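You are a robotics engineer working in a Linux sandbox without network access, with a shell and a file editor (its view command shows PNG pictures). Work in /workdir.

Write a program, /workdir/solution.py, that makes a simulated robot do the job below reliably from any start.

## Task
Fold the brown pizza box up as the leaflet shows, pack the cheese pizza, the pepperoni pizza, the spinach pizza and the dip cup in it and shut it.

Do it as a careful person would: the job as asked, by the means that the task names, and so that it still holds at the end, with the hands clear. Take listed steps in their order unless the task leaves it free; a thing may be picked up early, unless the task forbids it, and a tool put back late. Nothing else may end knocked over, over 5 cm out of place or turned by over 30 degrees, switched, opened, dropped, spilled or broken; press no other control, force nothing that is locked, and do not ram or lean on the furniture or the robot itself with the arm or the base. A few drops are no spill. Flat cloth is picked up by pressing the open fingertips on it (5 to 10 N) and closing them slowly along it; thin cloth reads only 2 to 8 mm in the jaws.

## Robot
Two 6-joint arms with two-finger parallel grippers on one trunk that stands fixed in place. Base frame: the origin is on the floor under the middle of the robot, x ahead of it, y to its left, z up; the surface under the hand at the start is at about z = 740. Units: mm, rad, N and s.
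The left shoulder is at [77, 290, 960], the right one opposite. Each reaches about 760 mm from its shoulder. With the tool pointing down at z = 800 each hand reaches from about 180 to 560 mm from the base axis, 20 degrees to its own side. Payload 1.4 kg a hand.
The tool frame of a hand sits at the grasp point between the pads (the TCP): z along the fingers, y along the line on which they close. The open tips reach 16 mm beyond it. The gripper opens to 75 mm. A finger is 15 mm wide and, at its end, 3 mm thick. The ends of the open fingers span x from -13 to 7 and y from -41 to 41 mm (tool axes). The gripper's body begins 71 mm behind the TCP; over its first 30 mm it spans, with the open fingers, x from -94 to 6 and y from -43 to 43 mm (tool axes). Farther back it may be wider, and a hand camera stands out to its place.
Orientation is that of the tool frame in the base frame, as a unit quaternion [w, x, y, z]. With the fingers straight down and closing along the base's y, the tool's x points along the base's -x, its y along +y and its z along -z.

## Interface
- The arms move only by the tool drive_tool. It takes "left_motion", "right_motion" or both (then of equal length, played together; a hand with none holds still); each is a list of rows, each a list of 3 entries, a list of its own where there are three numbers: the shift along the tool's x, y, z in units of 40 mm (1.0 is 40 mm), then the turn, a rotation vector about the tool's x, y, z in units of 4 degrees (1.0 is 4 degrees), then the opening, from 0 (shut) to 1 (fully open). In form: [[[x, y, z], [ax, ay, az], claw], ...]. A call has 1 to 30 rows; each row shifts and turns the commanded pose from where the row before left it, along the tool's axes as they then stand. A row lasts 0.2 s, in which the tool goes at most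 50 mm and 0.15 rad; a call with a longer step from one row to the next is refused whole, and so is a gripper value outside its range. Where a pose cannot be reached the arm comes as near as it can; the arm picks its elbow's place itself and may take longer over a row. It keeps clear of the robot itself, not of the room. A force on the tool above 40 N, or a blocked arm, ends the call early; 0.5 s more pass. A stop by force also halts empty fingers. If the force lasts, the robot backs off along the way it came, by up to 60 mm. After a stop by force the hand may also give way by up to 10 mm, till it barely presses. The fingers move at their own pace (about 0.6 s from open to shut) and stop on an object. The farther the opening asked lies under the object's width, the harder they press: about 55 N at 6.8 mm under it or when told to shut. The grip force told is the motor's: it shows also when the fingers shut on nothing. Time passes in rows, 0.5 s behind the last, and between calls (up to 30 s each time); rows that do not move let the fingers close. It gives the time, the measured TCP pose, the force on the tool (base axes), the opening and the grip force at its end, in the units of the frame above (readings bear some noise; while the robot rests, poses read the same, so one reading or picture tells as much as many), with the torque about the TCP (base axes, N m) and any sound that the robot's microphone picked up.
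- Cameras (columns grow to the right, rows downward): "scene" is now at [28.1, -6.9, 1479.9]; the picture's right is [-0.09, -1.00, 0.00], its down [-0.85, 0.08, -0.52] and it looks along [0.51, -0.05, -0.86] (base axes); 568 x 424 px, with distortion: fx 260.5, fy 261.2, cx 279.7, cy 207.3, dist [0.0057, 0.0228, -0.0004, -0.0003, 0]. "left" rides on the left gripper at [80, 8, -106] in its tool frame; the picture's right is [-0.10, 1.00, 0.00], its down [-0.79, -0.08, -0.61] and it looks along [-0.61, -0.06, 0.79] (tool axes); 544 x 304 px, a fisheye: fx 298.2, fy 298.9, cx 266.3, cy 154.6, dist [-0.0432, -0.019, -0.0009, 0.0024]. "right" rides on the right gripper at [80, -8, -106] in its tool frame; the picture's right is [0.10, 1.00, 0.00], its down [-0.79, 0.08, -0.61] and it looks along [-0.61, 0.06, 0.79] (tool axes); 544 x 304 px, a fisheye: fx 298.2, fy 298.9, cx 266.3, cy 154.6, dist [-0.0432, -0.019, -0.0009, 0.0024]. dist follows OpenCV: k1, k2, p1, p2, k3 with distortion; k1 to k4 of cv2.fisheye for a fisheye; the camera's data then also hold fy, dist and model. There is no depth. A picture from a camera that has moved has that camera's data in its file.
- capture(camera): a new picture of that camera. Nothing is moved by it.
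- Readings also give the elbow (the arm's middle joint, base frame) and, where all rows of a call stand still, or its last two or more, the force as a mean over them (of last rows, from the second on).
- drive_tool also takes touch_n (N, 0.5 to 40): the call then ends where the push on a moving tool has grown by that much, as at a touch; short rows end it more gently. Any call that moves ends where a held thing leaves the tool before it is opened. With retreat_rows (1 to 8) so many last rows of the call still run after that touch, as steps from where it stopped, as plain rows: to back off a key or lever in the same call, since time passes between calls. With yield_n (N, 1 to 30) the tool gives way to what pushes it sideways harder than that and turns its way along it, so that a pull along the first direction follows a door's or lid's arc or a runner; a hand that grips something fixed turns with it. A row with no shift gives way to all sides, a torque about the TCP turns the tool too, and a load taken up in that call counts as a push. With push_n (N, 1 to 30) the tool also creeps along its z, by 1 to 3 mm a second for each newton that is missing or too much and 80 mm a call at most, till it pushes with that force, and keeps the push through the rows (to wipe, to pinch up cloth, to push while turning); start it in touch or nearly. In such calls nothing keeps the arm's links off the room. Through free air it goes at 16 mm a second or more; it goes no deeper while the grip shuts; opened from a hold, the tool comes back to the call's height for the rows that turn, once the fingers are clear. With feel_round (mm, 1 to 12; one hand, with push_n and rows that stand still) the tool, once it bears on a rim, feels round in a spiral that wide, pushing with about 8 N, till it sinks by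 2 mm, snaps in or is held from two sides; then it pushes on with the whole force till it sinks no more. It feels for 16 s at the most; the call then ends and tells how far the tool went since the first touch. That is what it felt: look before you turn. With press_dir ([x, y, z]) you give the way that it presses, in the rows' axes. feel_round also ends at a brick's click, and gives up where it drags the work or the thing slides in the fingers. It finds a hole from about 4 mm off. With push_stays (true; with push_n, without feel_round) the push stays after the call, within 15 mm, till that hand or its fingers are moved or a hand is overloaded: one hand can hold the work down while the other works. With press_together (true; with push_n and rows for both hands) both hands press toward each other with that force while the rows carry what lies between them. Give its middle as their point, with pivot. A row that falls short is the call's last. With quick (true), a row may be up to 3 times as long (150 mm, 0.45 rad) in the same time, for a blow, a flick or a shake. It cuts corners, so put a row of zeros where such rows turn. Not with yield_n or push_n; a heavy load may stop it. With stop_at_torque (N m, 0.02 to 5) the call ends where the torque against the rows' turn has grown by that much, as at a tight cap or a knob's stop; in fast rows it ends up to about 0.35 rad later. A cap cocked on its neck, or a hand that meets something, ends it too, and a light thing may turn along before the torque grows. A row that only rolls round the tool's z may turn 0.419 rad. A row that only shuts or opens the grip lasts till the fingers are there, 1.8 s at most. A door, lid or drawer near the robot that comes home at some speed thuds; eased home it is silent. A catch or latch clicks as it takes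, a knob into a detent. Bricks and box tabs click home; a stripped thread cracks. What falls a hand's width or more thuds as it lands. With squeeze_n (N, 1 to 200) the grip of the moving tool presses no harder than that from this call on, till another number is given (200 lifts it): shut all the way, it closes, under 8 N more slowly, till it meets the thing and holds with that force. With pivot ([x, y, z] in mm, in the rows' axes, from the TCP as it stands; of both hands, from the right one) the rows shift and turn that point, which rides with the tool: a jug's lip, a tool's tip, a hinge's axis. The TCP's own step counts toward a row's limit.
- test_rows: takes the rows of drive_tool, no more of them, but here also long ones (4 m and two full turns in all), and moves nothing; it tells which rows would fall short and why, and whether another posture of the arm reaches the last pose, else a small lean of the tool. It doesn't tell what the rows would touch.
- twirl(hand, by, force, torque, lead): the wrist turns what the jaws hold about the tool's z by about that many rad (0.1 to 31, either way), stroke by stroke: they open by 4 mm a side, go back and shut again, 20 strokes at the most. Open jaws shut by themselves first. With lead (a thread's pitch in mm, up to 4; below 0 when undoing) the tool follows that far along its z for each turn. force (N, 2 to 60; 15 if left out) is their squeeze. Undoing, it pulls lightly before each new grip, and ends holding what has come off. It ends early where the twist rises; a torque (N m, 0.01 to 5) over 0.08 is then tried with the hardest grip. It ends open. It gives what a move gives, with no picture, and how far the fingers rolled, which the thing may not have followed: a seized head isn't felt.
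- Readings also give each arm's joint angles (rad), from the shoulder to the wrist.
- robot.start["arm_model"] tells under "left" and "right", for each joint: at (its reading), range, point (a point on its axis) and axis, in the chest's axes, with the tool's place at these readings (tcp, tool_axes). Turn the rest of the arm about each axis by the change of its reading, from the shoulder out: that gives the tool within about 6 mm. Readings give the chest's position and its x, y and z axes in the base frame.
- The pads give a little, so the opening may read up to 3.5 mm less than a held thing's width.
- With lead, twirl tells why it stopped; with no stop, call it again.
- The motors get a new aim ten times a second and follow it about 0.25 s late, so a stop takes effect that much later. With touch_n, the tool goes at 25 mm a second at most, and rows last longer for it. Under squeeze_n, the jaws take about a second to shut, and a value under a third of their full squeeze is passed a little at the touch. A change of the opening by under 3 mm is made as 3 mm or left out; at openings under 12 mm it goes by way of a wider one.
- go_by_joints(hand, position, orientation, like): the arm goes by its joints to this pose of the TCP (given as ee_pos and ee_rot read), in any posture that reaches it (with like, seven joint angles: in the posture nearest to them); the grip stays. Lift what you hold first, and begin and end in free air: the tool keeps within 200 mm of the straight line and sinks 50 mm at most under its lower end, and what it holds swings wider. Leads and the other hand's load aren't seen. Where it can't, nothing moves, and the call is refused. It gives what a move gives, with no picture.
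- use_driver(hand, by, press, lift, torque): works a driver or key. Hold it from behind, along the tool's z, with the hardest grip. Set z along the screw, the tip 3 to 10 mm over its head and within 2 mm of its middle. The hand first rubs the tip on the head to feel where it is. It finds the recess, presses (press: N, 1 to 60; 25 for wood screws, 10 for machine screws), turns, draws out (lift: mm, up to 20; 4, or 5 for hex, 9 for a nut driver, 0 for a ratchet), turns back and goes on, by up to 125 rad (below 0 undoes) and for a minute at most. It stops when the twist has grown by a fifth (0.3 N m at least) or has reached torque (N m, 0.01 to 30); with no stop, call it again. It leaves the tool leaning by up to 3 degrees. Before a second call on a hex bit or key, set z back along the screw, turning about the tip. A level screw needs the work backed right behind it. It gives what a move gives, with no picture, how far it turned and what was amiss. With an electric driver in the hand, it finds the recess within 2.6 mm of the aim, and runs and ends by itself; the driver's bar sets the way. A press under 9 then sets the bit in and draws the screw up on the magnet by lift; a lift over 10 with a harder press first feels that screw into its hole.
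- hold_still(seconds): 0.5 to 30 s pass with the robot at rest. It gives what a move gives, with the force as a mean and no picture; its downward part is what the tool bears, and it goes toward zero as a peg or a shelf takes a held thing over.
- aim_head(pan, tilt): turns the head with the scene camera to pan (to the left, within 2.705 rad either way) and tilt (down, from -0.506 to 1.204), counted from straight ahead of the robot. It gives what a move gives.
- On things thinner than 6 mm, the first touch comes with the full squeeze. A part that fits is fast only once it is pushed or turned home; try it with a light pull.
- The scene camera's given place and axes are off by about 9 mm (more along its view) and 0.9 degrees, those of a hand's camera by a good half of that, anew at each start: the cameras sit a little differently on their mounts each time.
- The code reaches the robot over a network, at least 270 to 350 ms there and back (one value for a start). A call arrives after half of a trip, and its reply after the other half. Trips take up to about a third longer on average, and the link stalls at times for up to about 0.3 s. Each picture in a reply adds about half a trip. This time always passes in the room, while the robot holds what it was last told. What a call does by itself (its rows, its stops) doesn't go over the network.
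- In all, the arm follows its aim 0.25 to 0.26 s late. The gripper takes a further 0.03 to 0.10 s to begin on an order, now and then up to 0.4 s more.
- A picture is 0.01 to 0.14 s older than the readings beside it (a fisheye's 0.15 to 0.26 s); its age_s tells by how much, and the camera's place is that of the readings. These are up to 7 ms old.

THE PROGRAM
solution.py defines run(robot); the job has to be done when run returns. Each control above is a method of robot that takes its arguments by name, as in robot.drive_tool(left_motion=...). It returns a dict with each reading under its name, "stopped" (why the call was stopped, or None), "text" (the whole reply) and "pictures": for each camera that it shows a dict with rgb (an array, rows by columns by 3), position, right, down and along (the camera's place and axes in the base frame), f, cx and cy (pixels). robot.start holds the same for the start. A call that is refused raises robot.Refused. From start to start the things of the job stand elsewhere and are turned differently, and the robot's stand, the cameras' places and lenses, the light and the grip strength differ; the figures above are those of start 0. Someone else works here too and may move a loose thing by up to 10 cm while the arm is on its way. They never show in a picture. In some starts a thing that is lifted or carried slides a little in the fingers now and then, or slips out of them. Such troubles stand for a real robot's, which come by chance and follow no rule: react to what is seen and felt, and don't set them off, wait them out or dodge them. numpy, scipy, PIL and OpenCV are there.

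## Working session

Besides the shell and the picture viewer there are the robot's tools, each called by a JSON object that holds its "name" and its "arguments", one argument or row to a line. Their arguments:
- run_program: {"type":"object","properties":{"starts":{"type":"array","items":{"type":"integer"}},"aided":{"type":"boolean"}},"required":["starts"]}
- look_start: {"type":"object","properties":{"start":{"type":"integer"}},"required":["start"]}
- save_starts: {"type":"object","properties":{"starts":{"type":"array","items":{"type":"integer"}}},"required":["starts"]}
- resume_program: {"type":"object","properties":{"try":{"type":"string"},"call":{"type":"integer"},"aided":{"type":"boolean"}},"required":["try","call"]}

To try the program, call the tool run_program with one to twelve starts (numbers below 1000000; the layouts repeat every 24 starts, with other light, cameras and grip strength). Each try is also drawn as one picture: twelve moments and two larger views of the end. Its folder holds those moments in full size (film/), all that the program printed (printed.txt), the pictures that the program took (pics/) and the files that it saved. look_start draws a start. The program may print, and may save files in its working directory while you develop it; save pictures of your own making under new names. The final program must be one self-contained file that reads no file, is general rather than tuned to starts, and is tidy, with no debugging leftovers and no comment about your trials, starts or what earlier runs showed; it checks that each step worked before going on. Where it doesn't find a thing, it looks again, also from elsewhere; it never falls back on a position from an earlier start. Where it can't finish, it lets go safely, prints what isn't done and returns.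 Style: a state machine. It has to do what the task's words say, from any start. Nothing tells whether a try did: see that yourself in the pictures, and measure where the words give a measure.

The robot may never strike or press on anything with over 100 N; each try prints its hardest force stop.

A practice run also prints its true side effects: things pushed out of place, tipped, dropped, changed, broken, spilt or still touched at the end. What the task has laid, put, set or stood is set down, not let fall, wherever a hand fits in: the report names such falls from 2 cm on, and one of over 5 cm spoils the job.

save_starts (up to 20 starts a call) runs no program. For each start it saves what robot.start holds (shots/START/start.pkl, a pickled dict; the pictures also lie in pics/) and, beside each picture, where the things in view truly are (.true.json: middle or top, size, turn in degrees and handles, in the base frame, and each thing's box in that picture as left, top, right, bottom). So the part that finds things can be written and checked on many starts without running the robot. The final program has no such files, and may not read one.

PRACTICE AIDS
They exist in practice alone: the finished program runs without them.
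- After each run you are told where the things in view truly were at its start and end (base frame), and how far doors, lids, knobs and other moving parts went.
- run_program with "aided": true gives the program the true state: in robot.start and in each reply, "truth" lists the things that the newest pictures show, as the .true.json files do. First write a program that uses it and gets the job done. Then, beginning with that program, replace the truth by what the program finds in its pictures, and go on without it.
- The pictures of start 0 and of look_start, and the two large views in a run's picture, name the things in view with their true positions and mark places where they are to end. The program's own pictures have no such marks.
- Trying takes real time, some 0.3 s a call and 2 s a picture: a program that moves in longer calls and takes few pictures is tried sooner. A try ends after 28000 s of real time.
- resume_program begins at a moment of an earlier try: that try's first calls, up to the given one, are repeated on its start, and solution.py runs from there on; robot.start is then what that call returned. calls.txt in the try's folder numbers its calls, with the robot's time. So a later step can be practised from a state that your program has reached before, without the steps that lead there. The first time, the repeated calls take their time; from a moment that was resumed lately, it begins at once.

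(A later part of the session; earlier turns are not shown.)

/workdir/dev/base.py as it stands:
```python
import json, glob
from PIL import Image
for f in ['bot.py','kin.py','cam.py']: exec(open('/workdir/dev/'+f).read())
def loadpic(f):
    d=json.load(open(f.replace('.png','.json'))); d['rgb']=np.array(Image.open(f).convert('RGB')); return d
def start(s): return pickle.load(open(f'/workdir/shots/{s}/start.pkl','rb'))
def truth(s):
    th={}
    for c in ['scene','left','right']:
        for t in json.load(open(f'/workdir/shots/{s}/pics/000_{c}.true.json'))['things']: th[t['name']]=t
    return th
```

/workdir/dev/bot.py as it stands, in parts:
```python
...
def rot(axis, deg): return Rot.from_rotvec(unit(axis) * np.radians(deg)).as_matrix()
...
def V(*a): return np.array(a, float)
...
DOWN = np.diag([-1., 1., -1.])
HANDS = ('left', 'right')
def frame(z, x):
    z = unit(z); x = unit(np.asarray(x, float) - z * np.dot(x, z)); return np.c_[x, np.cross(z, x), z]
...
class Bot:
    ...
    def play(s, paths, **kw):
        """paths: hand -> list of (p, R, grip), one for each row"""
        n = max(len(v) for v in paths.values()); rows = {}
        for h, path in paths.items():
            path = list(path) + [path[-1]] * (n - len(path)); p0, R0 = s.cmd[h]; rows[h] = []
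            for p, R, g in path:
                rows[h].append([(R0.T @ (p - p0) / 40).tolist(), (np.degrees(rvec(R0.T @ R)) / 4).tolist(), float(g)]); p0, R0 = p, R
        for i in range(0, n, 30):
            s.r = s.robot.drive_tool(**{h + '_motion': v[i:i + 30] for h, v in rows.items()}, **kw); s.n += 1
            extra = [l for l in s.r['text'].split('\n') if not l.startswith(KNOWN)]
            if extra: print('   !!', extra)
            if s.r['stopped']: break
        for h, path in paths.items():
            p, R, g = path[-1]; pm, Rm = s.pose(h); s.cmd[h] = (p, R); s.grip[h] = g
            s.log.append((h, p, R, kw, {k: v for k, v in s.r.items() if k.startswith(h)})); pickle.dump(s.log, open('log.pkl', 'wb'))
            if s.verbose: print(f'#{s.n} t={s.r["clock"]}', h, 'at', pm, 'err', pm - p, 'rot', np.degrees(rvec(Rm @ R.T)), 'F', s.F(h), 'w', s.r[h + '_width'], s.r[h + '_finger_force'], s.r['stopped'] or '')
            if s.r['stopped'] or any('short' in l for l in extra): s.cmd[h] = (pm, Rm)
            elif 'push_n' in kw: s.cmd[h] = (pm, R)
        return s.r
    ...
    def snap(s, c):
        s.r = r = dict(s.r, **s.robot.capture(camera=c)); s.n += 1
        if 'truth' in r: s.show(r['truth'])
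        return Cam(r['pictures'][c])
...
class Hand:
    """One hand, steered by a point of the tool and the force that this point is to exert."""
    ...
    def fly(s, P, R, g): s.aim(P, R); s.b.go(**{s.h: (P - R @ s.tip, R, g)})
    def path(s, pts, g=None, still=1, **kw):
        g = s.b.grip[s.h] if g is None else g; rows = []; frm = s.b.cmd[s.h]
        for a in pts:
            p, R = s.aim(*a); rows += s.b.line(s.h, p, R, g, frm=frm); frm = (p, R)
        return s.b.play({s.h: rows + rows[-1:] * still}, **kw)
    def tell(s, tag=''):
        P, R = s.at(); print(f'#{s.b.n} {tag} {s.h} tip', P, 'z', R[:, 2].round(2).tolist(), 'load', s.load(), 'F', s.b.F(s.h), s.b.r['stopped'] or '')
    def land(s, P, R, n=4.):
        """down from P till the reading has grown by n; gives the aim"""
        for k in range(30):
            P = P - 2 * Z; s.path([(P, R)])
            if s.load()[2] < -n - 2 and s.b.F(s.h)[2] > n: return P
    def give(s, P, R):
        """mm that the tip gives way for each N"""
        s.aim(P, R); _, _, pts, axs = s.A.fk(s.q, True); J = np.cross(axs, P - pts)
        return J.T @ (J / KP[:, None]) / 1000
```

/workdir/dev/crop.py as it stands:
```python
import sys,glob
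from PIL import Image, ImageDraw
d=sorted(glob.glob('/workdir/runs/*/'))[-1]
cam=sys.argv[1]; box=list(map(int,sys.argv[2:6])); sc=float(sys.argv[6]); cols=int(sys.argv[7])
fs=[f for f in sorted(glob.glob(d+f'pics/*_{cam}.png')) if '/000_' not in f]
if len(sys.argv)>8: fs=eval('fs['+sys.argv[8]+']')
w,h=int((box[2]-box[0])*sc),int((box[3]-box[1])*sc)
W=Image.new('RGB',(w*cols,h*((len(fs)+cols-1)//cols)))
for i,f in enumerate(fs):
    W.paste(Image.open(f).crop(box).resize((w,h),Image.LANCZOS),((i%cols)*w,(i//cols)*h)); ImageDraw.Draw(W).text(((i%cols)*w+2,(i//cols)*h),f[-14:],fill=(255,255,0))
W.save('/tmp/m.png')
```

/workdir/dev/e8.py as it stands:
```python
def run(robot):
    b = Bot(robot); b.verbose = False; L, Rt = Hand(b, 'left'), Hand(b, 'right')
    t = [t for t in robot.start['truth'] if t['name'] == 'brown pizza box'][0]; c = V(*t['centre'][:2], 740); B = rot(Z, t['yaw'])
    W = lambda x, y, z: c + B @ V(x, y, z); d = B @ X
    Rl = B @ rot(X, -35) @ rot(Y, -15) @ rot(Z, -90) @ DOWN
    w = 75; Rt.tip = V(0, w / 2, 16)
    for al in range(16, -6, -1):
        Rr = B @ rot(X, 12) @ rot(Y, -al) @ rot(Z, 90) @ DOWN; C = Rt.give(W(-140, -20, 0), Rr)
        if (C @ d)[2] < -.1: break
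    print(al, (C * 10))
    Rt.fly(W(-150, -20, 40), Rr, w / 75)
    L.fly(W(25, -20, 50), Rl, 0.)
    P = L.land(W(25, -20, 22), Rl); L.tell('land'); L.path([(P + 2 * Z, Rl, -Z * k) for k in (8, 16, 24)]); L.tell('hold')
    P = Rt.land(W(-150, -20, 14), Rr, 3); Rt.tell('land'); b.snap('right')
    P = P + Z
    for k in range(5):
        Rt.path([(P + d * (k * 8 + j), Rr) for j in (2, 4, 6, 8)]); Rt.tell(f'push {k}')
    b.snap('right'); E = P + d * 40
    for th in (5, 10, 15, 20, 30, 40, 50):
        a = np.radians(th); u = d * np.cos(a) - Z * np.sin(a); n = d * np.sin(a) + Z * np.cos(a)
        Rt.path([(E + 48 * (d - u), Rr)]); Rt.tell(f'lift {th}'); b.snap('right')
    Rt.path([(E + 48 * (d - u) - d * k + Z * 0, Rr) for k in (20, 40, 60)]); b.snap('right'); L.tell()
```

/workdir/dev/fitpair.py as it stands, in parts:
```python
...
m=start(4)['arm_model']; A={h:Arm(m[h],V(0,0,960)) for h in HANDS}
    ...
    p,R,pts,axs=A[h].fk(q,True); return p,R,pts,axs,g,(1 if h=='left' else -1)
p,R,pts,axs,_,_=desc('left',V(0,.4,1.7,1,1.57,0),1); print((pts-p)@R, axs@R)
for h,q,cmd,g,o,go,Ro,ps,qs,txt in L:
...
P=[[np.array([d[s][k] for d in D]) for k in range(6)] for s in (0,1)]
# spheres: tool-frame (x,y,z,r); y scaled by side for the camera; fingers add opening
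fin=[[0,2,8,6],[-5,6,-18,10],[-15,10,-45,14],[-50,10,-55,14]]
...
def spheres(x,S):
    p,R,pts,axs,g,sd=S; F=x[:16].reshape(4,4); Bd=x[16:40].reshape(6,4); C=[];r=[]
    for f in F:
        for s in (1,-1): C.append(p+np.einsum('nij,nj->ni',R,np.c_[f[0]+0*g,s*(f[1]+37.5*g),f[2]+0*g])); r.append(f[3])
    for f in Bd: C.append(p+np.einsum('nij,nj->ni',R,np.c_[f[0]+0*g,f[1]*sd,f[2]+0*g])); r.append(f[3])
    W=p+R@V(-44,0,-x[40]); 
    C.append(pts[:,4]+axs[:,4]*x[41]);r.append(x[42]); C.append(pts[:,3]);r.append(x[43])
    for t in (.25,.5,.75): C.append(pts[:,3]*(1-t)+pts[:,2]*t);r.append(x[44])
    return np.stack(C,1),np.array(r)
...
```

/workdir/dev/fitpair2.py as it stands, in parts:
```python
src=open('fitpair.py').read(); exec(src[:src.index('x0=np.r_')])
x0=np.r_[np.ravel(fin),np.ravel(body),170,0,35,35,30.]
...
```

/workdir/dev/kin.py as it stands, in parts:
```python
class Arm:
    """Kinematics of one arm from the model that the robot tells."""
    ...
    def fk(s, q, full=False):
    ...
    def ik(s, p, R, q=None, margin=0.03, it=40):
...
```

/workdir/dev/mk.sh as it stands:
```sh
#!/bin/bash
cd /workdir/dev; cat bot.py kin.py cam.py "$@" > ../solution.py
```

```bash
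cd /workdir/dev; cat > fitpair3.py <<'E'
src=open('fitpair.py').read(); exec(src[:src.index('# spheres')].replace("print((pts-p)@R, axs@R)",""))
def frames(S):
    p,R,pts,axs,g,sd=S; W=p+R@V(-44,0,-166)
    def F(z,x): return np.stack([x,np.cross(z,x),z],-1)
    u=W-pts[:,3]; u/=np.linalg.norm(u,axis=1)[:,None]; v=pts[:,3]-pts[:,2]; v/=np.linalg.norm(v,axis=1)[:,None]
    return [(p,R),(W,F(R[:,:,2],-axs[:,4])),(W,F(np.cross(-axs[:,4],axs[:,3]),-axs[:,4])),(pts[:,3],F(v,np.cross(axs[:,3],v)))]
FR=[frames(S) for S in P]
init=[(0,[0,0,0,10]),(0,[-10,0,-40,15]),(0,[-44,0,-70,25]),(0,[-80,0,-75,15]),(0,[-10,0,-80,15]),(0,[-44,0,-110,35]),(0,[80,0,-106,15]),(0,[40,0,-110,10]),
 (1,[0,0,0,40]),(2,[0,0,0,35]),(2,[-40,0,0,35]),(2,[40,0,0,30]),(3,[0,0,0,50]),(3,[0,0,-70,35]),(3,[0,0,-140,35])]
fr=[a for a,b in init]
def cen(x,s):
    X_=x.reshape(-1,5); C=[];r=[];idx=[]
    for k,(f,a) in enumerate(zip(fr,X_)):
        o,R=FR[s][f]; g=P[s][4]
        for sg in (1,-1): C.append(o+np.einsum('nij,nj->ni',R,np.c_[a[0]+0*g,sg*(a[1]+a[4]*g*(f==0)),a[2]+0*g])); r.append(a[3]); idx.append(k)
    return np.stack(C,1),np.array(r),np.array(idx)
def dist(x,T,cnt=False):
    C0,r0,idx=cen(x,0);C1,r1,_=cen(x,1)
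    d=(np.sqrt(np.maximum((C0**2).sum(2)[:,:,None]+(C1**2).sum(2)[:,None]-2*C0@C1.transpose(0,2,1),0))-r0[:,None]-r1).reshape(len(C0),-1); m=d.min(1)
    if cnt: k=d.argmin(1); return np.bincount(np.r_[idx[k//len(r0)],idx[k%len(r0)]],minlength=len(fr))
    return m-T*np.log(np.exp(-(d-m[:,None])/T).sum(1))
x0=np.array([b+[30 if i<2 else 0] for i,(a,b) in enumerate(init)],float); x0[:,1]=8; x0=x0.ravel(); x=x0.copy()
for T in (5,2,.5):
    x=least_squares(lambda x:np.r_[dist(x,T),(x-x0)*.1],x,loss='soft_l1',f_scale=3,max_nfev=25).x
print(np.c_[fr,x.reshape(-1,5),dist(x,1,True)]); print(np.percentile(dist(x,.01),[1,5,25,50,75,95,99]))
E
time python3 fitpair3.py
```

```text
840 512
[[   0.   -25.6   47.5   14.3   12.4   25.6   78. ]
 [   0.    -8.7   33.1  -51.8    7.6   42.9   78. ]
 [   0.   -42.6   21.9  -76.     6.3   13.5   41. ]
 [   0.  -110.7   37.3  -73.5   10.9    5.9  147. ]
 [   0.   -12.4   24.6 -102.3    6.9  -35.3   32. ]
 [   0.   -56.5   37.5 -131.8   10.2    1.3   77. ]
 [   0.    81.1   26.3 -128.5   10.6   -3.1   99. ]
 [   0.    38.8   27.7 -106.8    9.3   -3.9   54. ]
 [   1.   -62.5  -23.6  -37.2    8.3    0.    21. ]
 [   2.     9.4   45.3   -8.8   10.     0.    49. ]
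 [   2.   -78.1   28.8   -3.2   13.5   -0.   134. ]
 [   2.    67.7   14.6    4.8   20.1   -0.   135. ]
 [   3.     8.3   38.5   13.3   21.9    0.    63. ]
 [   3.   -41.3   42.8  -38.7   13.9    0.    10. ]
 [   3.     3.6  -22.  -146.3   18.1    0.     6. ]]
[-17.7  -9.4  -2.6  -0.    2.7   8.9  15.9]
real	0m42.602s
user	0m39.112s
sys	0m9.924s
```

```bash
cd /workdir/dev; cat > fitpair4.py <<'E'
src=open('fitpair3.py').read(); exec(src[:src.index('init=')])
init=[(0,[-100,10,0,28,-75,16]),(0,[-100,10,-43,43,-135,-71]),(0,[60,100,-25,25,-130,-95]),(0,[0,80,-15,15,-120,-100]),
 (1,[-70,40,-30,30,-35,35]),(2,[-85,80,-35,35,-35,35]),(3,[-35,35,-45,45,-200,35])]
fr=[a for a,b in init]
def boxes(x,s):
    X_=x.reshape(-1,3,2); C=[];H=[];RR=[];idx=[]
    for k,(f,a) in enumerate(zip(fr,X_)):
        o,R=FR[s][f]; g=P[s][4]; sd=P[s][5]; c=a.mean(1); h=(a[:,1]-a[:,0])/2
        for sg in ((1,-1) if k==0 else (1,)):
            y=sg*(c[1]+37.5*g) if k==0 else c[1]*(sd if k in(2,3) else 1+0*g)
            C.append(o+np.einsum('nij,nj->ni',R,np.c_[c[0]+0*g,y,c[2]+0*g])); H.append(h); RR.append(R); idx.append(k)
    return np.stack(C,1),np.array(H),np.stack(RR,1),np.array(idx)
_,_,R0,_=boxes(np.ravel([b for a,b in init]).astype(float),0);_,_,R1,_=boxes(np.ravel([b for a,b in init]).astype(float),1)
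n=R0.shape[1]; a=np.broadcast_to(R0.transpose(0,1,3,2)[:,:,None],(len(R0),n,n,3,3)); b=np.broadcast_to(R1.transpose(0,1,3,2)[:,None],a.shape)
cr=np.cross(a[:,:,:,:,None],b[:,:,:,None]).reshape(len(R0),n,n,9,3); cr/=np.linalg.norm(cr,axis=-1,keepdims=True)+1e-6
AX=np.concatenate([a,b,cr],3).astype(np.float32); PA=np.abs(AX@a.transpose(0,1,2,4,3)).astype(np.float32); PB=np.abs(AX@b.transpose(0,1,2,4,3)).astype(np.float32)
def dist(x,T,cnt=False):
    C0,H0,_,idx=boxes(x,0);C1,H1,_,_=boxes(x,1)
    d=(np.abs(AX@(C0[:,:,None]-C1[:,None])[...,None])-PA@H0[None,:,None,:,None]-PB@H1[None,None,:,:,None])[...,0].max(-1).reshape(len(C0),-1); m=d.min(1)
    if cnt: k=d.argmin(1); return np.bincount(np.r_[idx[k//n],idx[k%n]],minlength=len(fr))
    return m-T*np.log(np.exp(-(d-m[:,None])/T).sum(1))
x0=np.ravel([b for a,b in init]).astype(float); x=x0.copy(); print(np.percentile(dist(x,.01),[1,5,25,50,75,95,99]))
for T in (3,.3):
    x=least_squares(lambda x:np.r_[dist(x,T),(x-x0)*.05],x,loss='soft_l1',f_scale=2,max_nfev=20).x
print(np.c_[fr,x.reshape(-1,6),dist(x,1,True)]); print(np.percentile(dist(x,.01),[1,5,25,50,75,95,99]))
E
time python3 fitpair4.py
```

```text
840 512
[-69.9 -63.7 -47.  -31.3 -15.5   0.6   8.5]
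[[   0.   -85.3  -14.9   50.1   20.8  -82.6  -18.4  155. ]
 [   0.  -110.6  -14.2  -58.7   49.4  -91.3 -128.7  114. ]
 [   0.    75.3   93.8   -7.7   23.2 -134.5  -90.1   98. ]
 [   0.    -4.3   82.3    6.8    4.6  -98.6 -114.1    9. ]
 [   1.   -59.9   20.8  -24.1   39.1  -41.3   15.6   87. ]
 [   2.  -100.1   98.4  -25.4   24.9  -10.8   18.7  451. ]
 [   3.   -42.    32.6  -37.8   38.8 -200.    25.   110. ]]
[-30.3 -18.6  -3.6   0.    3.6  12.   20.5]
real	0m14.610s
user	0m17.531s
sys	0m0.134s
```

```bash
cd /workdir/dev; cat > fitpair5.py <<'E'
src=open('fitpair3.py').read(); exec(src[:src.index('init=')])
init=[(0,[0,3,8,12,37]),(0,[-8,10,-25,16,37]),(0,[-15,18,-55,18,37]),(0,[-60,18,-55,18,37]),(0,[-100,25,-73,18,5]),(0,[-15,22,-95,18,0]),(0,[-50,20,-125,24,0]),(0,[81,14,-120,20,0]),(0,[40,14,-107,18,0]),
 (2,[-70,12,0,28,0]),(2,[0,18,0,30,0]),(2,[62,8,0,28,0]),(3,[0,25,0,35,0]),(3,[0,10,-70,35,0]),(3,[0,10,-140,30,0])]
fr=[a for a,b in init]; exec(src[src.index('def cen'):src.index('x0=np.array')])
x0=np.array([b for a,b in init],float).ravel(); x=x0.copy()
for T in (2,.5):
    x=least_squares(lambda x:np.r_[dist(x,T),(x-x0)*np.tile([.5,.5,.5,.7,2],len(fr))],x,loss='soft_l1',f_scale=4,max_nfev=15).x
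print(np.c_[fr,x.reshape(-1,5),dist(x,1,True)].round().astype(int).tolist()); print(np.percentile(dist(x,.01),[1,5,25,50,75,95,99]))
E
time python3 fitpair5.py
```

```text
840 512Traceback (most recent call last):
  File "/workdir/dev/fitpair5.py", line 4, in <module>
    fr=[a for a,b in init]; exec(src[src.index('def cen'):src.index('x0=np.array')])
                                     ~~~~~~~~~^^^^^^^^^^^
ValueError: substring not found

real	0m0.923s
user	0m0.993s
sys	0m0.078s
```

```bash
cd /workdir/dev; sed -i 's/^fr=\[a for a,b in init\]; exec/src=open("fitpair3.py").read(); fr=[a for a,b in init]; exec/' fitpair5.py; time python3 fitpair5.py
```

```text
840 512
[[0, -7, 20, 13, 10, 38, 58], [0, -6, 20, -33, 6, 40, 33], [0, -5, 42, -54, 7, 38, 54], [0, -66, 31, -57, 10, 36, 84], [0, -105, 36, -76, 9, 9, 110], [0, -17, 44, -98, 8, 0, 50], [0, -46, 25, -134, 4, 0, 25], [0, 79, 15, -129, 13, 2, 85], [0, 39, 26, -107, 9, 3, 56], [2, -76, 23, -15, 20, 0, 165], [2, 2, 40, 4, 11, 0, 74], [2, 72, 21, 7, 19, 0, 136], [3, -3, 40, 4, 22, 0, 78], [3, -11, 8, -68, 34, 0, 10], [3, -9, 12, -140, 28, 0, 6]]
[-15.2 -10.3  -3.1  -0.    3.2  10.5  18.8]
real	0m18.556s
user	0m17.333s
sys	0m4.008s
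```

```bash
cd /workdir/dev; cat >> kin.py <<'E'
    BALLS = np.array([[0, -7, 20, 13, 10, 38], [0, -6, 20, -33, 8, 40], [0, -5, 42, -54, 8, 38], [0, -66, 31, -57, 10, 36], [0, -105, 36, -76, 9, 9],
                      [0, -17, 44, -98, 8, 0], [0, -46, 15, -120, 25, 0], [0, 79, 15, -129, 13, 2], [0, 80, 10, -102, 13, 2], [0, 39, 26, -107, 9, 3], [1, -76, 23, -15, 20, 0], [1, 2, 25, 4, 26, 0],
                      [1, 72, 21, 7, 19, 0], [2, -3, 40, 4, 22, 0], [2, -11, 8, -68, 34, 0], [2, -9, 12, -140, 28, 0]], float)
    def balls(s, q, g):
        p, R, pts, axs = s.fk(q, True); W = p + R @ V(-44, 0, -166)
        O = np.array([p, W, pts[3]]); F = np.array([R, frame(np.cross(-axs[4], axs[3]), -axs[4]), frame(pts[3] - pts[2], np.cross(axs[3], pts[3] - pts[2]))])
        B = s.BALLS; k = B[:, 0].astype(int); c = B[:, 1:4] + np.outer(B[:, 5] * g, Y)
        return np.concatenate([O[k] + np.einsum('nij,nj->ni', F[k], c * [1, m, 1]) for m in (1, -1)]), np.tile(B[:, 4], 2)
def apart(a, b): return (np.linalg.norm(a[0][:, None] - b[0], axis=-1) - a[1][:, None] - b[1]).min()
E
cat > /tmp/s.py <<'E'
exec(open('/workdir/dev/base.py').read())
import itertools
m=start(4)['arm_model']; A={h:Arm(m[h],V(0,0,960)) for h in HANDS}
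c=V(466,-72,740);B=rot(Z,5);W=lambda x,y,z:c+B@V(x,y,z)
Ls=[]
for be,ro in itertools.product((0,12,25),(90,-90)):
    R=B@rot(X,be)@rot(Y,-6)@rot(Z,ro)@DOWN; tip=V(0,37.5*np.sign(ro),16); S=[]
    for P in (W(-140,-20,0),W(-110,-20,40)):
        q,e=A['right'].ik(P-R@tip,R)
        if e<1:S.append(A['right'].balls(q,1))
    if len(S)==2: Ls.append(((be,ro),(np.concatenate([s[0] for s in S]),np.concatenate([s[1] for s in S]))))
print([l[0] for l in Ls]); out=[]
for a,b_,ro in itertools.product((-20,-30,-40,-50),(-20,-10,0,10,20),range(-150,90,30)):
    R=B@rot(X,a)@rot(Y,b_)@rot(Z,ro)@DOWN; q,e=A['left'].ik(W(10,-20,3)-R@V(0,0,16),R)
    if e<1:
        s=A['left'].balls(q,0)
        for k,l in Ls: out.append((round(apart(s,l)),a,b_,ro,k))
for a in (-20,-30,-40,-50):
  for be in (0,12,25): print(sorted([o for o in out if o[1]==a and o[4][0]==be])[-2:])
E
python3 /tmp/s.py
```

```text
[(0, 90), (0, -90), (12, 90), (12, -90), (25, 90), (25, -90)]
[(0, -20, -20, 30, (0, -90)), (0, -20, 0, 30, (0, -90))]
[(2, -20, -20, 30, (12, -90)), (6, -20, 0, 60, (12, -90))]
[(3, -20, 0, 60, (25, 90)), (4, -20, 0, 30, (25, -90))]
[(5, -30, 0, -30, (0, -90)), (6, -30, 0, 0, (0, -90))]
[(9, -30, 0, 0, (12, -90)), (11, -30, 10, 60, (12, -90))]
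[(19, -30, 0, 0, (25, -90)), (28, -30, 10, 60, (25, -90))]
[(16, -40, 10, -60, (0, -90)), (18, -40, 10, 0, (0, -90))]
[(27, -40, 10, 30, (12, -90)), (29, -40, 10, 60, (12, -90))]
[(32, -40, 10, 60, (25, -90)), (36, -40, 10, 30, (25, -90))]
[(31, -50, 10, 60, (0, -90)), (32, -50, 20, 60, (0, -90))]
[(33, -50, 20, 60, (12, -90)), (36, -50, 10, 30, (12, -90))]
[(33, -50, 20, 60, (25, -90)), (35, -50, 10, 30, (25, -90))]
```

```bash
cd /workdir/dev; sed -i 's/Rl = B @ rot(X, -35) @ rot(Y, -15) @ rot(Z, -90) @ DOWN/Rl = B @ rot(X, -42) @ rot(Y, 8) @ rot(Z, 30) @ DOWN/; s/Rt.tip = V(0, w \/ 2, 16)/Rt.tip = V(0, -w \/ 2, 16)/; s/rot(Z, 90) @ DOWN; C/rot(Z, -90) @ DOWN; C/; s/W(25, -20/W(10, -20/g' e8.py; sed -i "s/if extra: print('   !!', extra)/if extra: print('   !!', [e[:200] for e in extra])\n            if any('short' in l for l in extra) and getattr(s, 'strict', True): raise RuntimeError('short')/" bot.py; ./mk.sh e8.py
```

```text
(no output)
```

{"name": "run_program", "arguments": {
  "starts": [4],
  "aided": true
}}

```text
start 4: the program ran to its end; ended at 58 s after 46 calls; force stops 0; side effects: pizza box is still touched; picture: runs/021_start4/film.png
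truly, at the start (base frame, mm): brown pizza box middle [466.0, -72.0, 741.0], turned 5.0 degrees; cheese pizza middle [469.0, 381.0, 760.0], turned -53.0 degrees; brown pizza box inside top [466.0, -70.0, 743.0], turned 5.0 degrees; pepperoni pizza middle [594.0, -483.0, 760.0], turned 113.0 degrees; spinach pizza middle [548.0, 441.0, 760.0], turned 27.0 degrees; dip cup middle [498.0, -454.0, 762.0], turned 73.0 degrees; brown pizza box left front ear middle [362.0, -204.0, 741.0], turned to -0.0 degrees (shut 90.0, open 0.0); brown pizza box left side middle [351.0, -82.0, 741.0], turned to 0.0 degrees (shut 90.0, open 0.0); brown pizza box front wall middle [477.0, -192.0, 741.0], turned to -0.0 degrees (shut 90.0, open 0.0); brown pizza box wall top middle [479.0, -219.0, 741.0], turned to -0.0 degrees (shut 90.0, open 0.0); brown pizza box inner wall middle [482.0, -246.0, 741.0], turned to 0.0 degrees (shut 90.0, open 0.0); brown pizza box left back ear middle [340.0, 37.0, 741.0], turned to 0.0 degrees (shut 90.0, open 0.0); brown pizza box right front ear middle [592.0, -183.0, 741.0], turned to -0.0 degrees (shut 90.0, open 0.0); brown pizza box back wall middle [454.0, 49.0, 741.0], turned to -0.0 degrees (shut 90.0, open 0.0); brown pizza box right side middle [581.0, -61.0, 741.0], turned to 0.0 degrees (shut 90.0, open 0.0); brown pizza box lid flap middle [433.0, 274.0, 741.0], turned to 0.0 degrees (shut 90.0, open 0.0)
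truly, at the end (base frame, mm): brown pizza box middle [468.0, -74.0, 741.0], turned 5.0 degrees; cheese pizza middle [469.0, 381.0, 760.0], turned -53.0 degrees; brown pizza box inside top [468.0, -72.0, 743.0], turned 5.0 degrees; pepperoni pizza middle [594.0, -483.0, 760.0], turned 113.0 degrees; spinach pizza middle [548.0, 441.0, 760.0], turned 27.0 degrees; dip cup middle [498.0, -454.0, 762.0], turned 73.0 degrees; brown pizza box left side middle [353.0, -83.0, 742.0], turned to 0.0 degrees (shut 90.0, open 0.0); brown pizza box right side middle [584.0, -64.0, 742.0], turned to 0.0 degrees (shut 90.0, open 0.0); brown pizza box left front ear middle [363.0, -205.0, 742.0], turned to 0.0 degrees (shut 90.0, open 0.0); brown pizza box front wall middle [478.0, -194.0, 742.0], turned to 0.0 degrees (shut 90.0, open 0.0); brown pizza box back wall middle [458.0, 46.0, 741.0], turned to 0.0 degrees (shut 90.0, open 0.0); brown pizza box wall top middle [480.0, -222.0, 742.0], turned to -0.0 degrees (shut 90.0, open 0.0); brown pizza box left back ear middle [343.0, 36.0, 742.0], turned to 0.0 degrees (shut 90.0, open 0.0); brown pizza box right front ear middle [593.0, -187.0, 742.0], turned to 0.0 degrees (shut 90.0, open 0.0); brown pizza box right back ear middle [574.0, 55.0, 742.0], turned to 0.0 degrees (shut 90.0, open 0.0); brown pizza box inner wall middle [483.0, -248.0, 742.0], turned to -0.0 degrees (shut 90.0, open 0.0)
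truly, parts that move: brown pizza box left front ear turns from 90 (shut) to 0 (open) degrees: -0 at the start, -0 to -0 on the way, 0 at the end; brown pizza box left side turns from 90 (shut) to 0 (open) degrees: 0 at the start, 0 to 0 on the way, 0 at the end; brown pizza box front wall turns from 90 (shut) to 0 (open) degrees: -0 at the start, -0 to -0 on the way, 0 at the end; brown pizza box wall top turns from 90 (shut) to 0 (open) degrees: -0 at the start, -0 to -0 on the way, -0 at the end; brown pizza box inner wall turns from 90 (shut) to 0 (open) degrees: 0 at the start, 0 to 0 on the way, -0 at the end; brown pizza box left back ear turns from 90 (shut) to 0 (open) degrees: 0 at the start, 0 to 0 on the way, 0 at the end; brown pizza box right front ear turns from 90 (shut) to 0 (open) degrees: -0 at the start, -0 to -0 on the way, 0 at the end; brown pizza box back wall turns from 90 (shut) to 0 (open) degrees: -0 at the start, -0 to -0 on the way, 0 at the end
-4 [[37.8  7.4 -2.1]
 [ 7.4 22.7  8.3]
 [-2.1  8.3  8. ]]
#18 land left tip [478.  -93.3 748.4] z [-0.09, -0.69, -0.72] load [ 2.  -4.9 -6. ] F [-4.8  3.6 21.3] 
#19 hold left tip [473.5 -88.9 735. ] z [-0.1, -0.67, -0.74] load [  0.3   2.3 -22.9] F [ 0.7  0.8 32.5] 
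#23 land right tip [ 317.2 -106.3  750.2] z [-0.09, 0.2, -0.98] load [-0.   3.3 -6.1] F [-3.  -4.8 12.2] 
#24 TRUTH [([467.0, -74.0, 741.0], 5.0, 0)] {}
#25 push 0 right tip [ 318.4 -105.9  752.4] z [-0.12, 0.2, -0.97] load [ 1.2  3.1 -7.3] F [-5.8 -4.5 13.2] 
#26 push 1 right tip [ 319.1 -106.2  754.5] z [-0.15, 0.2, -0.97] load [ 2.4  3.7 -9.7] F [-6.7 -6.1 13.9] 
#27 push 2 right tip [ 320.2 -106.6  756.4] z [-0.18, 0.2, -0.96] load [  4.2   3.6 -10. ] F [-8.6 -5.9 16.5] 
#28 push 3 right tip [ 321.4 -107.1  758.8] z [-0.21, 0.19, -0.96] load [  5.9   4.1 -11.7] F [-9.4 -6.3 17.4] 
#29 push 4 right tip [ 322.7 -107.5  760.5] z [-0.23, 0.19, -0.95] load [  7.1   4.1 -12.5] F [-11.2  -7.2  18.5] 
#30 TRUTH [([468.0, -74.0, 741.0], 5.0, 0)] {}
#31 lift 5 right tip [ 327.3 -105.9  760.8] z [-0.21, 0.2, -0.96] load [ 6.6  2.6 -9.2] F [-6.9 -3.1  7.8] 
#32 TRUTH [([468.0, -74.0, 741.0], 5.0, 0)] {}
#33 lift 10 right tip [ 355.8 -101.4  754. ] z [-0.1, 0.21, -0.97] load [ 0.8 -0.3 -0. ] F [-1.6 -1.1 -0.3] 
#34 TRUTH [([468.0, -74.0, 741.0], 5.0, 0)] {}
#35 lift 15 right tip [ 358.6 -100.8  757.1] z [-0.09, 0.21, -0.97] load [ 0.4 -0.8  1. ] F [ 0.6  0.3 -2.9] 
#36 TRUTH [([468.0, -74.0, 741.0], 5.0, 0)] {}
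#37 lift 20 right tip [ 359.6 -100.6  760.6] z [-0.09, 0.21, -0.97] load [ 0.5 -1.3  1.9] F [ 0.4  1.3 -2.3] 
#38 TRUTH [([468.0, -74.0, 741.0], 5.0, 0)] {}
#39 lift 30 right tip [ 363.6 -100.   768.1] z [-0.09, 0.21, -0.97] load [ 0.4 -1.3  1.8] F [ 0.1  0.7 -2.6] 
#40 TRUTH [([468.0, -74.0, 741.0], 5.0, 0)] {}
#41 lift 40 right tip [368.2 -99.4 775. ] z [-0.09, 0.21, -0.97] load [ 0.5 -1.5  2.3] F [ 0.   1.3 -2.8] 
#42 TRUTH [([468.0, -74.0, 741.0], 5.0, 0)] {}
#43 lift 50 right tip [375.8 -98.2 782.9] z [-0.09, 0.21, -0.97] load [ 0.2 -1.2  1.2] F [-2.8 -0.2 -1. ] 
#44 TRUTH [([468.0, -74.0, 741.0], 5.0, 0)] {}
#46 TRUTH [([468.0, -74.0, 741.0], 5.0, 0)] {}
#46  left tip [473.9 -89.  735.1] z [-0.09, -0.67, -0.73] load [  0.2   2.1 -23.3] F [-0.7  2.1 32.4]
```

```bash
cd /workdir/dev; cat >> bot.py <<'E'
def plumb(u, x, tip=V(0, 0, 16)):
    """the tool's axes with the line from the wrist to the tip along u and the tool's x toward x"""
    return frame(u, x) @ frame(tip - V(-44, 0, -166), X).T
E
cat > e8.py <<'E'
def run(robot):
    b = Bot(robot); b.verbose = False; L, Rt = Hand(b, 'left'), Hand(b, 'right')
    t = [t for t in robot.start['truth'] if t['name'] == 'brown pizza box'][0]; c = V(*t['centre'][:2], 740); B = rot(Z, t['yaw'])
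    W = lambda x, y, z: c + B @ V(x, y, z); d = B @ X
    Rl = B @ rot(X, -42) @ rot(Y, 8) @ rot(Z, 30) @ DOWN
    Rt.tip = V(5, 0, 16); Rr = plumb(-Z - .03 * d, -B @ Y, Rt.tip)
    print(Rt.give(W(-140, -20, 0), Rr) * 10)
    Rt.fly(W(-150, -20, 40), Rr, 0.)
    L.fly(W(10, -20, 50), Rl, 0.)
    P = L.land(W(10, -20, 22), Rl); L.tell('land'); L.path([(P + 8 * Z, Rl, -Z * k) for k in (8, 16, 22)]); L.tell('hold')
    P = W(-150, -20, 14)
    for k in range(20):
        P = P - 1.5 * Z; Rt.path([(P, Rr)]); Rt.tell()
        if b.F('right')[2] > 5: break
    b.snap('right')
    for k in range(5):
        E = P + d * min(k + 1, 2) * 4; Rt.path([(E, Rr, d * (3 * k + j)) for j in (1, 2, 3)]); Rt.tell(f'push {k}')
    b.snap('right')
    for th in (5, 10, 15, 20, 30, 40, 50):
        a = np.radians(th); u = d * np.cos(a) - Z * np.sin(a); n = d * np.sin(a) + Z * np.cos(a)
        Rt.path([(E + 48 * (d - u), Rr, u * 12 + n * 3)]); Rt.tell(f'lift {th}'); b.snap('right')
    Rt.path([(E + 48 * (d - u) - d * k + Z * 0, Rr) for k in (0, 20, 40)]); b.snap('right'); L.tell()
E
./mk.sh e8.py
```

```text
(no output)
```

{"name": "run_program", "arguments": {
  "starts": [4],
  "aided": true
}}

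```text
start 4: the program ran to its end; ended at 67 s after 54 calls; force stops 0; side effects: pizza box is still touched; picture: runs/022_start4/film.png
truly, at the start (base frame, mm): brown pizza box middle [466.0, -72.0, 741.0], turned 5.0 degrees; cheese pizza middle [469.0, 381.0, 760.0], turned -53.0 degrees; brown pizza box inside top [466.0, -70.0, 743.0], turned 5.0 degrees; pepperoni pizza middle [594.0, -483.0, 760.0], turned 113.0 degrees; spinach pizza middle [548.0, 441.0, 760.0], turned 27.0 degrees; dip cup middle [498.0, -454.0, 762.0], turned 73.0 degrees; brown pizza box left front ear middle [362.0, -204.0, 741.0], turned to -0.0 degrees (shut 90.0, open 0.0); brown pizza box left side middle [351.0, -82.0, 741.0], turned to 0.0 degrees (shut 90.0, open 0.0); brown pizza box front wall middle [477.0, -192.0, 741.0], turned to -0.0 degrees (shut 90.0, open 0.0); brown pizza box wall top middle [479.0, -219.0, 741.0], turned to -0.0 degrees (shut 90.0, open 0.0); brown pizza box inner wall middle [482.0, -246.0, 741.0], turned to 0.0 degrees (shut 90.0, open 0.0); brown pizza box left back ear middle [340.0, 37.0, 741.0], turned to 0.0 degrees (shut 90.0, open 0.0); brown pizza box right front ear middle [592.0, -183.0, 741.0], turned to -0.0 degrees (shut 90.0, open 0.0); brown pizza box back wall middle [454.0, 49.0, 741.0], turned to -0.0 degrees (shut 90.0, open 0.0); brown pizza box right side middle [581.0, -61.0, 741.0], turned to 0.0 degrees (shut 90.0, open 0.0); brown pizza box lid flap middle [433.0, 274.0, 741.0], turned to 0.0 degrees (shut 90.0, open 0.0)
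truly, at the end (base frame, mm): brown pizza box middle [471.0, -73.0, 741.0], turned 5.0 degrees; cheese pizza middle [469.0, 381.0, 760.0], turned -53.0 degrees; brown pizza box inside top [471.0, -71.0, 743.0], turned 5.0 degrees; pepperoni pizza middle [594.0, -483.0, 760.0], turned 113.0 degrees; spinach pizza middle [548.0, 441.0, 760.0], turned 27.0 degrees; dip cup middle [498.0, -454.0, 762.0], turned 73.0 degrees; brown pizza box left side middle [356.0, -83.0, 742.0], turned to 0.6 degrees (shut 90.0, open 0.0); brown pizza box right side middle [586.0, -63.0, 742.0], turned to 0.0 degrees (shut 90.0, open 0.0); brown pizza box left front ear middle [366.0, -205.0, 742.0], turned to 0.0 degrees (shut 90.0, open 0.0); brown pizza box front wall middle [481.0, -193.0, 742.0], turned to 0.1 degrees (shut 90.0, open 0.0); brown pizza box back wall middle [461.0, 47.0, 741.0], turned to 0.0 degrees (shut 90.0, open 0.0); brown pizza box wall top middle [484.0, -221.0, 742.0], turned to -0.0 degrees (shut 90.0, open 0.0); brown pizza box right front ear middle [597.0, -185.0, 742.0], turned to 0.0 degrees (shut 90.0, open 0.0); brown pizza box right back ear middle [576.0, 56.0, 742.0], turned to 0.1 degrees (shut 90.0, open 0.0); brown pizza box left back ear middle [346.0, 37.0, 742.0], turned to 0.0 degrees (shut 90.0, open 0.0); brown pizza box inner wall middle [486.0, -248.0, 742.0], turned to -0.0 degrees (shut 90.0, open 0.0)
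truly, parts that move: brown pizza box left front ear turns from 90 (shut) to 0 (open) degrees: -0 at the start, -0 to -0 on the way, 0 at the end; brown pizza box left side turns from 90 (shut) to 0 (open) degrees: 0 at the start, 0 to 4.5 on the way, 0.6 at the end; brown pizza box front wall turns from 90 (shut) to 0 (open) degrees: -0 at the start, -0 to 0.1 on the way, 0.1 at the end; brown pizza box wall top turns from 90 (shut) to 0 (open) degrees: -0 at the start, -0 to -0 on the way, -0 at the end; brown pizza box inner wall turns from 90 (shut) to 0 (open) degrees: 0 at the start, 0 to 0 on the way, -0 at the end; brown pizza box left back ear turns from 90 (shut) to 0 (open) degrees: 0 at the start, 0 to 0 on the way, 0 at the end; brown pizza box right front ear turns from 90 (shut) to 0 (open) degrees: -0 at the start, -0 to -0 on the way, 0 at the end; brown pizza box back wall turns from 90 (shut) to 0 (open) degrees: -0 at the start, -0 to -0 on the way, 0 at the end
p [ 317.4 -106.7  745.4] z [-0.05, 0.25, -0.97] load [ 0.6  1.  -7.1] F [-0.1  0.5  1.7] 
#28  right tip [ 317.2 -106.8  743. ] z [-0.05, 0.25, -0.97] load [ 0.5  0.9 -4.4] F [-0.2 -0.7  1.6] 
#29  right tip [ 317.2 -106.6  741.8] z [-0.05, 0.25, -0.97] load [ 0.5  0.8 -5.1] F [-0.3 -0.6  2.7] 
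#30  right tip [ 317.7 -107.1  740.9] z [-0.05, 0.25, -0.97] load [ 0.6  1.3 -7.4] F [-1.8 -1.3  1.4] 
#31  right tip [ 317.2 -106.8  739.9] z [-0.05, 0.25, -0.97] load [ 0.8  1.2 -8.9] F [-0.2  0.2  6.9] 
#32 TRUTH [([467.0, -74.0, 741.0], 5.0, 0)] {}
#33 push 0 right tip [ 319.1 -107.8  740.1] z [-0.06, 0.25, -0.97] load [ 4.   1.6 -8.6] F [-1.2  1.1  8.2] 
#34 push 1 right tip [ 326.2 -106.2  740.4] z [-0.05, 0.25, -0.97] load [ 6.3  1.6 -6. ] F [-5.9 -2.3  5.8] 
#35 push 2 right tip [ 330.9 -105.1  740.5] z [-0.04, 0.25, -0.97] load [ 8.   1.7 -2. ] F [-11.4  -3.4   3.9] 
#36 push 3 right tip [ 331.4 -104.9  740.6] z [-0.04, 0.25, -0.97] load [10.3  1.4  3.2] F [-3.4  1.6  5.2] 
#37 push 4 right tip [ 335.4 -104.3  741.4] z [-0.03, 0.25, -0.97] load [12.4  2.   6.8] F [-14.4  -5.    2.7] 
#38 TRUTH [([471.0, -73.0, 741.0], 5.0, 0)] {}
#39 lift 5 right tip [ 335.  -104.1  743. ] z [-0.03, 0.25, -0.97] load [ 9.2  1.2 11.3] F [-2.4  0.8 -3.3] 
#40 TRUTH [([471.0, -73.0, 741.0], 5.0, 0)] {'left side': 1.7}
#41 lift 10 right tip [ 335.6 -103.8  746.2] z [-0.03, 0.25, -0.97] load [ 8.8  0.7 13.2] F [-7.3 -1.5 -4.8] 
#42 TRUTH [([471.0, -73.0, 741.0], 5.0, 0)] {'left side': 4.5}
#43 lift 15 right tip [369.8 -91.5 756. ] z [0.1, 0.29, -0.95] load [ 0.4 -0.8  5.5] F [ 1.   0.7 -3. ] 
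#44 TRUTH [([471.0, -73.0, 741.0], 5.0, 0)] {'left side': 0.6}
#45 lift 20 right tip [376.4 -89.4 761.3] z [0.11, 0.3, -0.95] load [-1.  -1.1  5. ] F [-0.7 -0.1 -2.1] 
#46 TRUTH [([471.0, -73.0, 741.0], 5.0, 0)] {'left side': 0.6}
#47 lift 30 right tip [377.7 -89.7 767.1] z [0.11, 0.29, -0.95] load [-1.1 -1.4  5.2] F [ 0.2  1.  -3.3] 
#48 TRUTH [([471.0, -73.0, 741.0], 5.0, 0)] {'left side': 0.6}
#49 lift 40 right tip [379.8 -92.1 772.2] z [0.1, 0.29, -0.95] load [-1.4 -0.8  5.4] F [-1.1  0.  -3.1] 
#50 TRUTH [([471.0, -73.0, 741.0], 5.0, 0)] {'left side': 0.6}
#51 lift 50 right tip [380.1 -94.7 776.1] z [0.08, 0.28, -0.96] load [-1.5 -0.6  5.1] F [-2.5  0.  -2.1] 
#52 TRUTH [([471.0, -73.0, 741.0], 5.0, 0)] {'left side': 0.6}
#54 TRUTH [([471.0, -73.0, 741.0], 5.0, 0)] {'left side': 0.6}
#54  left tip [477.  -89.7 739.6] z [-0.08, -0.68, -0.73] load [ -1.9   2.7 -22.3] F [-0.4  2.7 27.5]
```

```bash
cd /workdir/dev; python3 crop.py right 200 70 340 170 3.5 3 0:6
```

```text
(no output)
```

View /tmp/m.png

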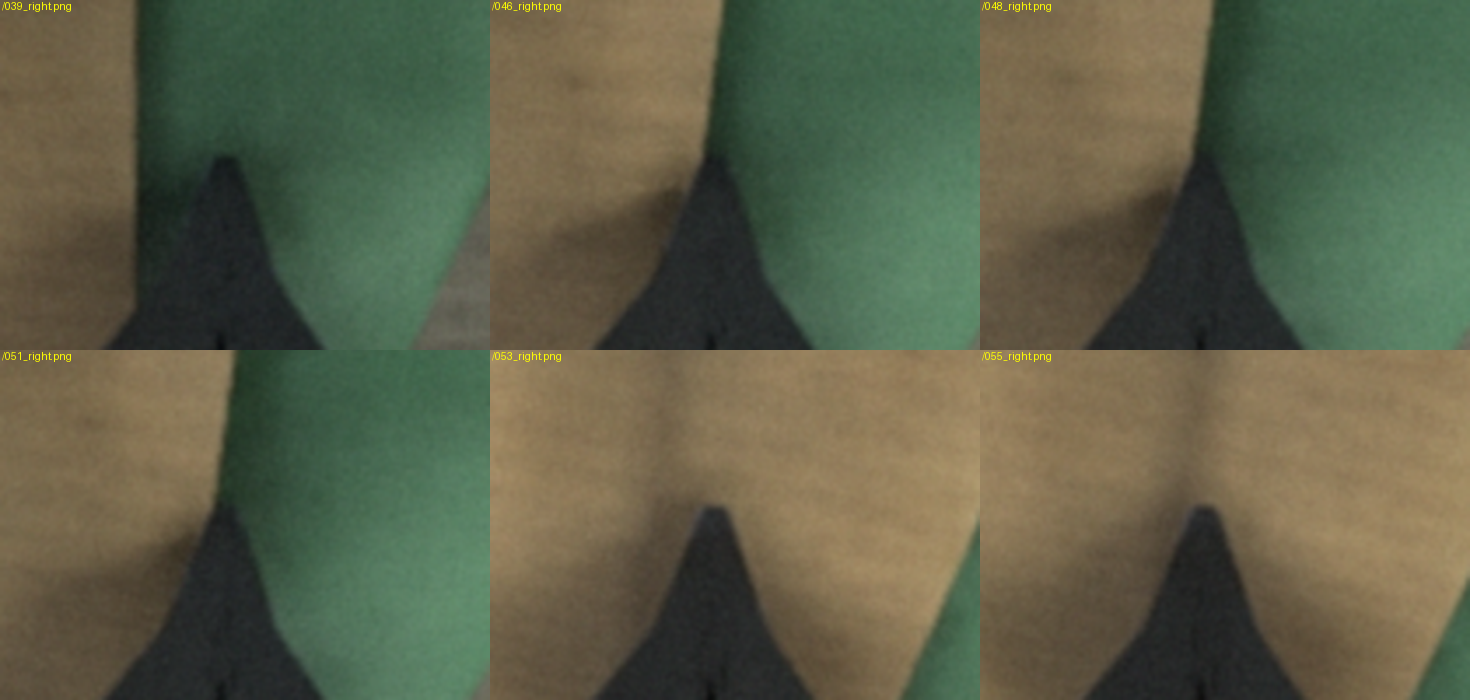

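```bash
cd /workdir/dev; cat > e8.py <<'E'
def run(robot):
    b = Bot(robot); b.verbose = False; L, Rt = Hand(b, 'left'), Hand(b, 'right')
    t = [t for t in robot.start['truth'] if t['name'] == 'brown pizza box'][0]; c = V(*t['centre'][:2], 740); B = rot(Z, t['yaw'])
    W = lambda x, y, z: c + B @ V(x, y, z); d = B @ X
    Rl = B @ rot(X, -47) @ rot(Y, 15) @ rot(Z, 50) @ DOWN
    Rt.tip = V(4, 37.5, 16); Rr = plumb(-Z, -B @ Y, Rt.tip)
    Rr = rot(Z, np.degrees(np.arctan2(np.cross(-Rr[:, 1], d)[2], -Rr[:, 1] @ d))) @ Rr
    print(Rt.give(W(-140, -20, 0), Rr) * 10, Rr * 10)
    Rt.fly(W(-148, -20, 40), Rr, 1.)
    L.fly(W(20, -20, 50), Rl, 0.)
    P = L.land(W(20, -20, 22), Rl); L.tell('land'); L.path([(P + 8 * Z, Rl, -Z * k - d * k / 6) for k in (8, 16, 26)]); L.tell('hold')
    P = W(-148, -20, 14)
    for k in range(20):
        P = P - 1.5 * Z; Rt.path([(P, Rr)])
        if b.F('right')[2] > 4.5: break
    Rt.tell(); b.snap('right')
    for k in range(4):
        E = P + d * min(k + 1, 2) * 4; Rt.path([(E, Rr, d * (3 * k + j)) for j in (1, 2, 3)]); Rt.tell(f'push {k}')
    b.snap('right')
    for ths in ((5, 10, 15), (20, 25), (30, 35), (40, 45)):
        pts = []
        for th in ths:
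            a = np.radians(th); u = d * np.cos(a) - Z * np.sin(a); n = d * np.sin(a) + Z * np.cos(a); pts.append((E + 48 * (d - u), Rr, u * 12 + n * 4))
        Rt.path(pts, still=0); Rt.tell(f'lift {th}'); b.snap('right')
    Rt.path([(E + 48 * (d - u) - d * k + Z * 0, Rr) for k in (0, 20, 40)]); b.snap('right'); L.tell()
E
./mk.sh e8.py
```

```text
(no output)
```

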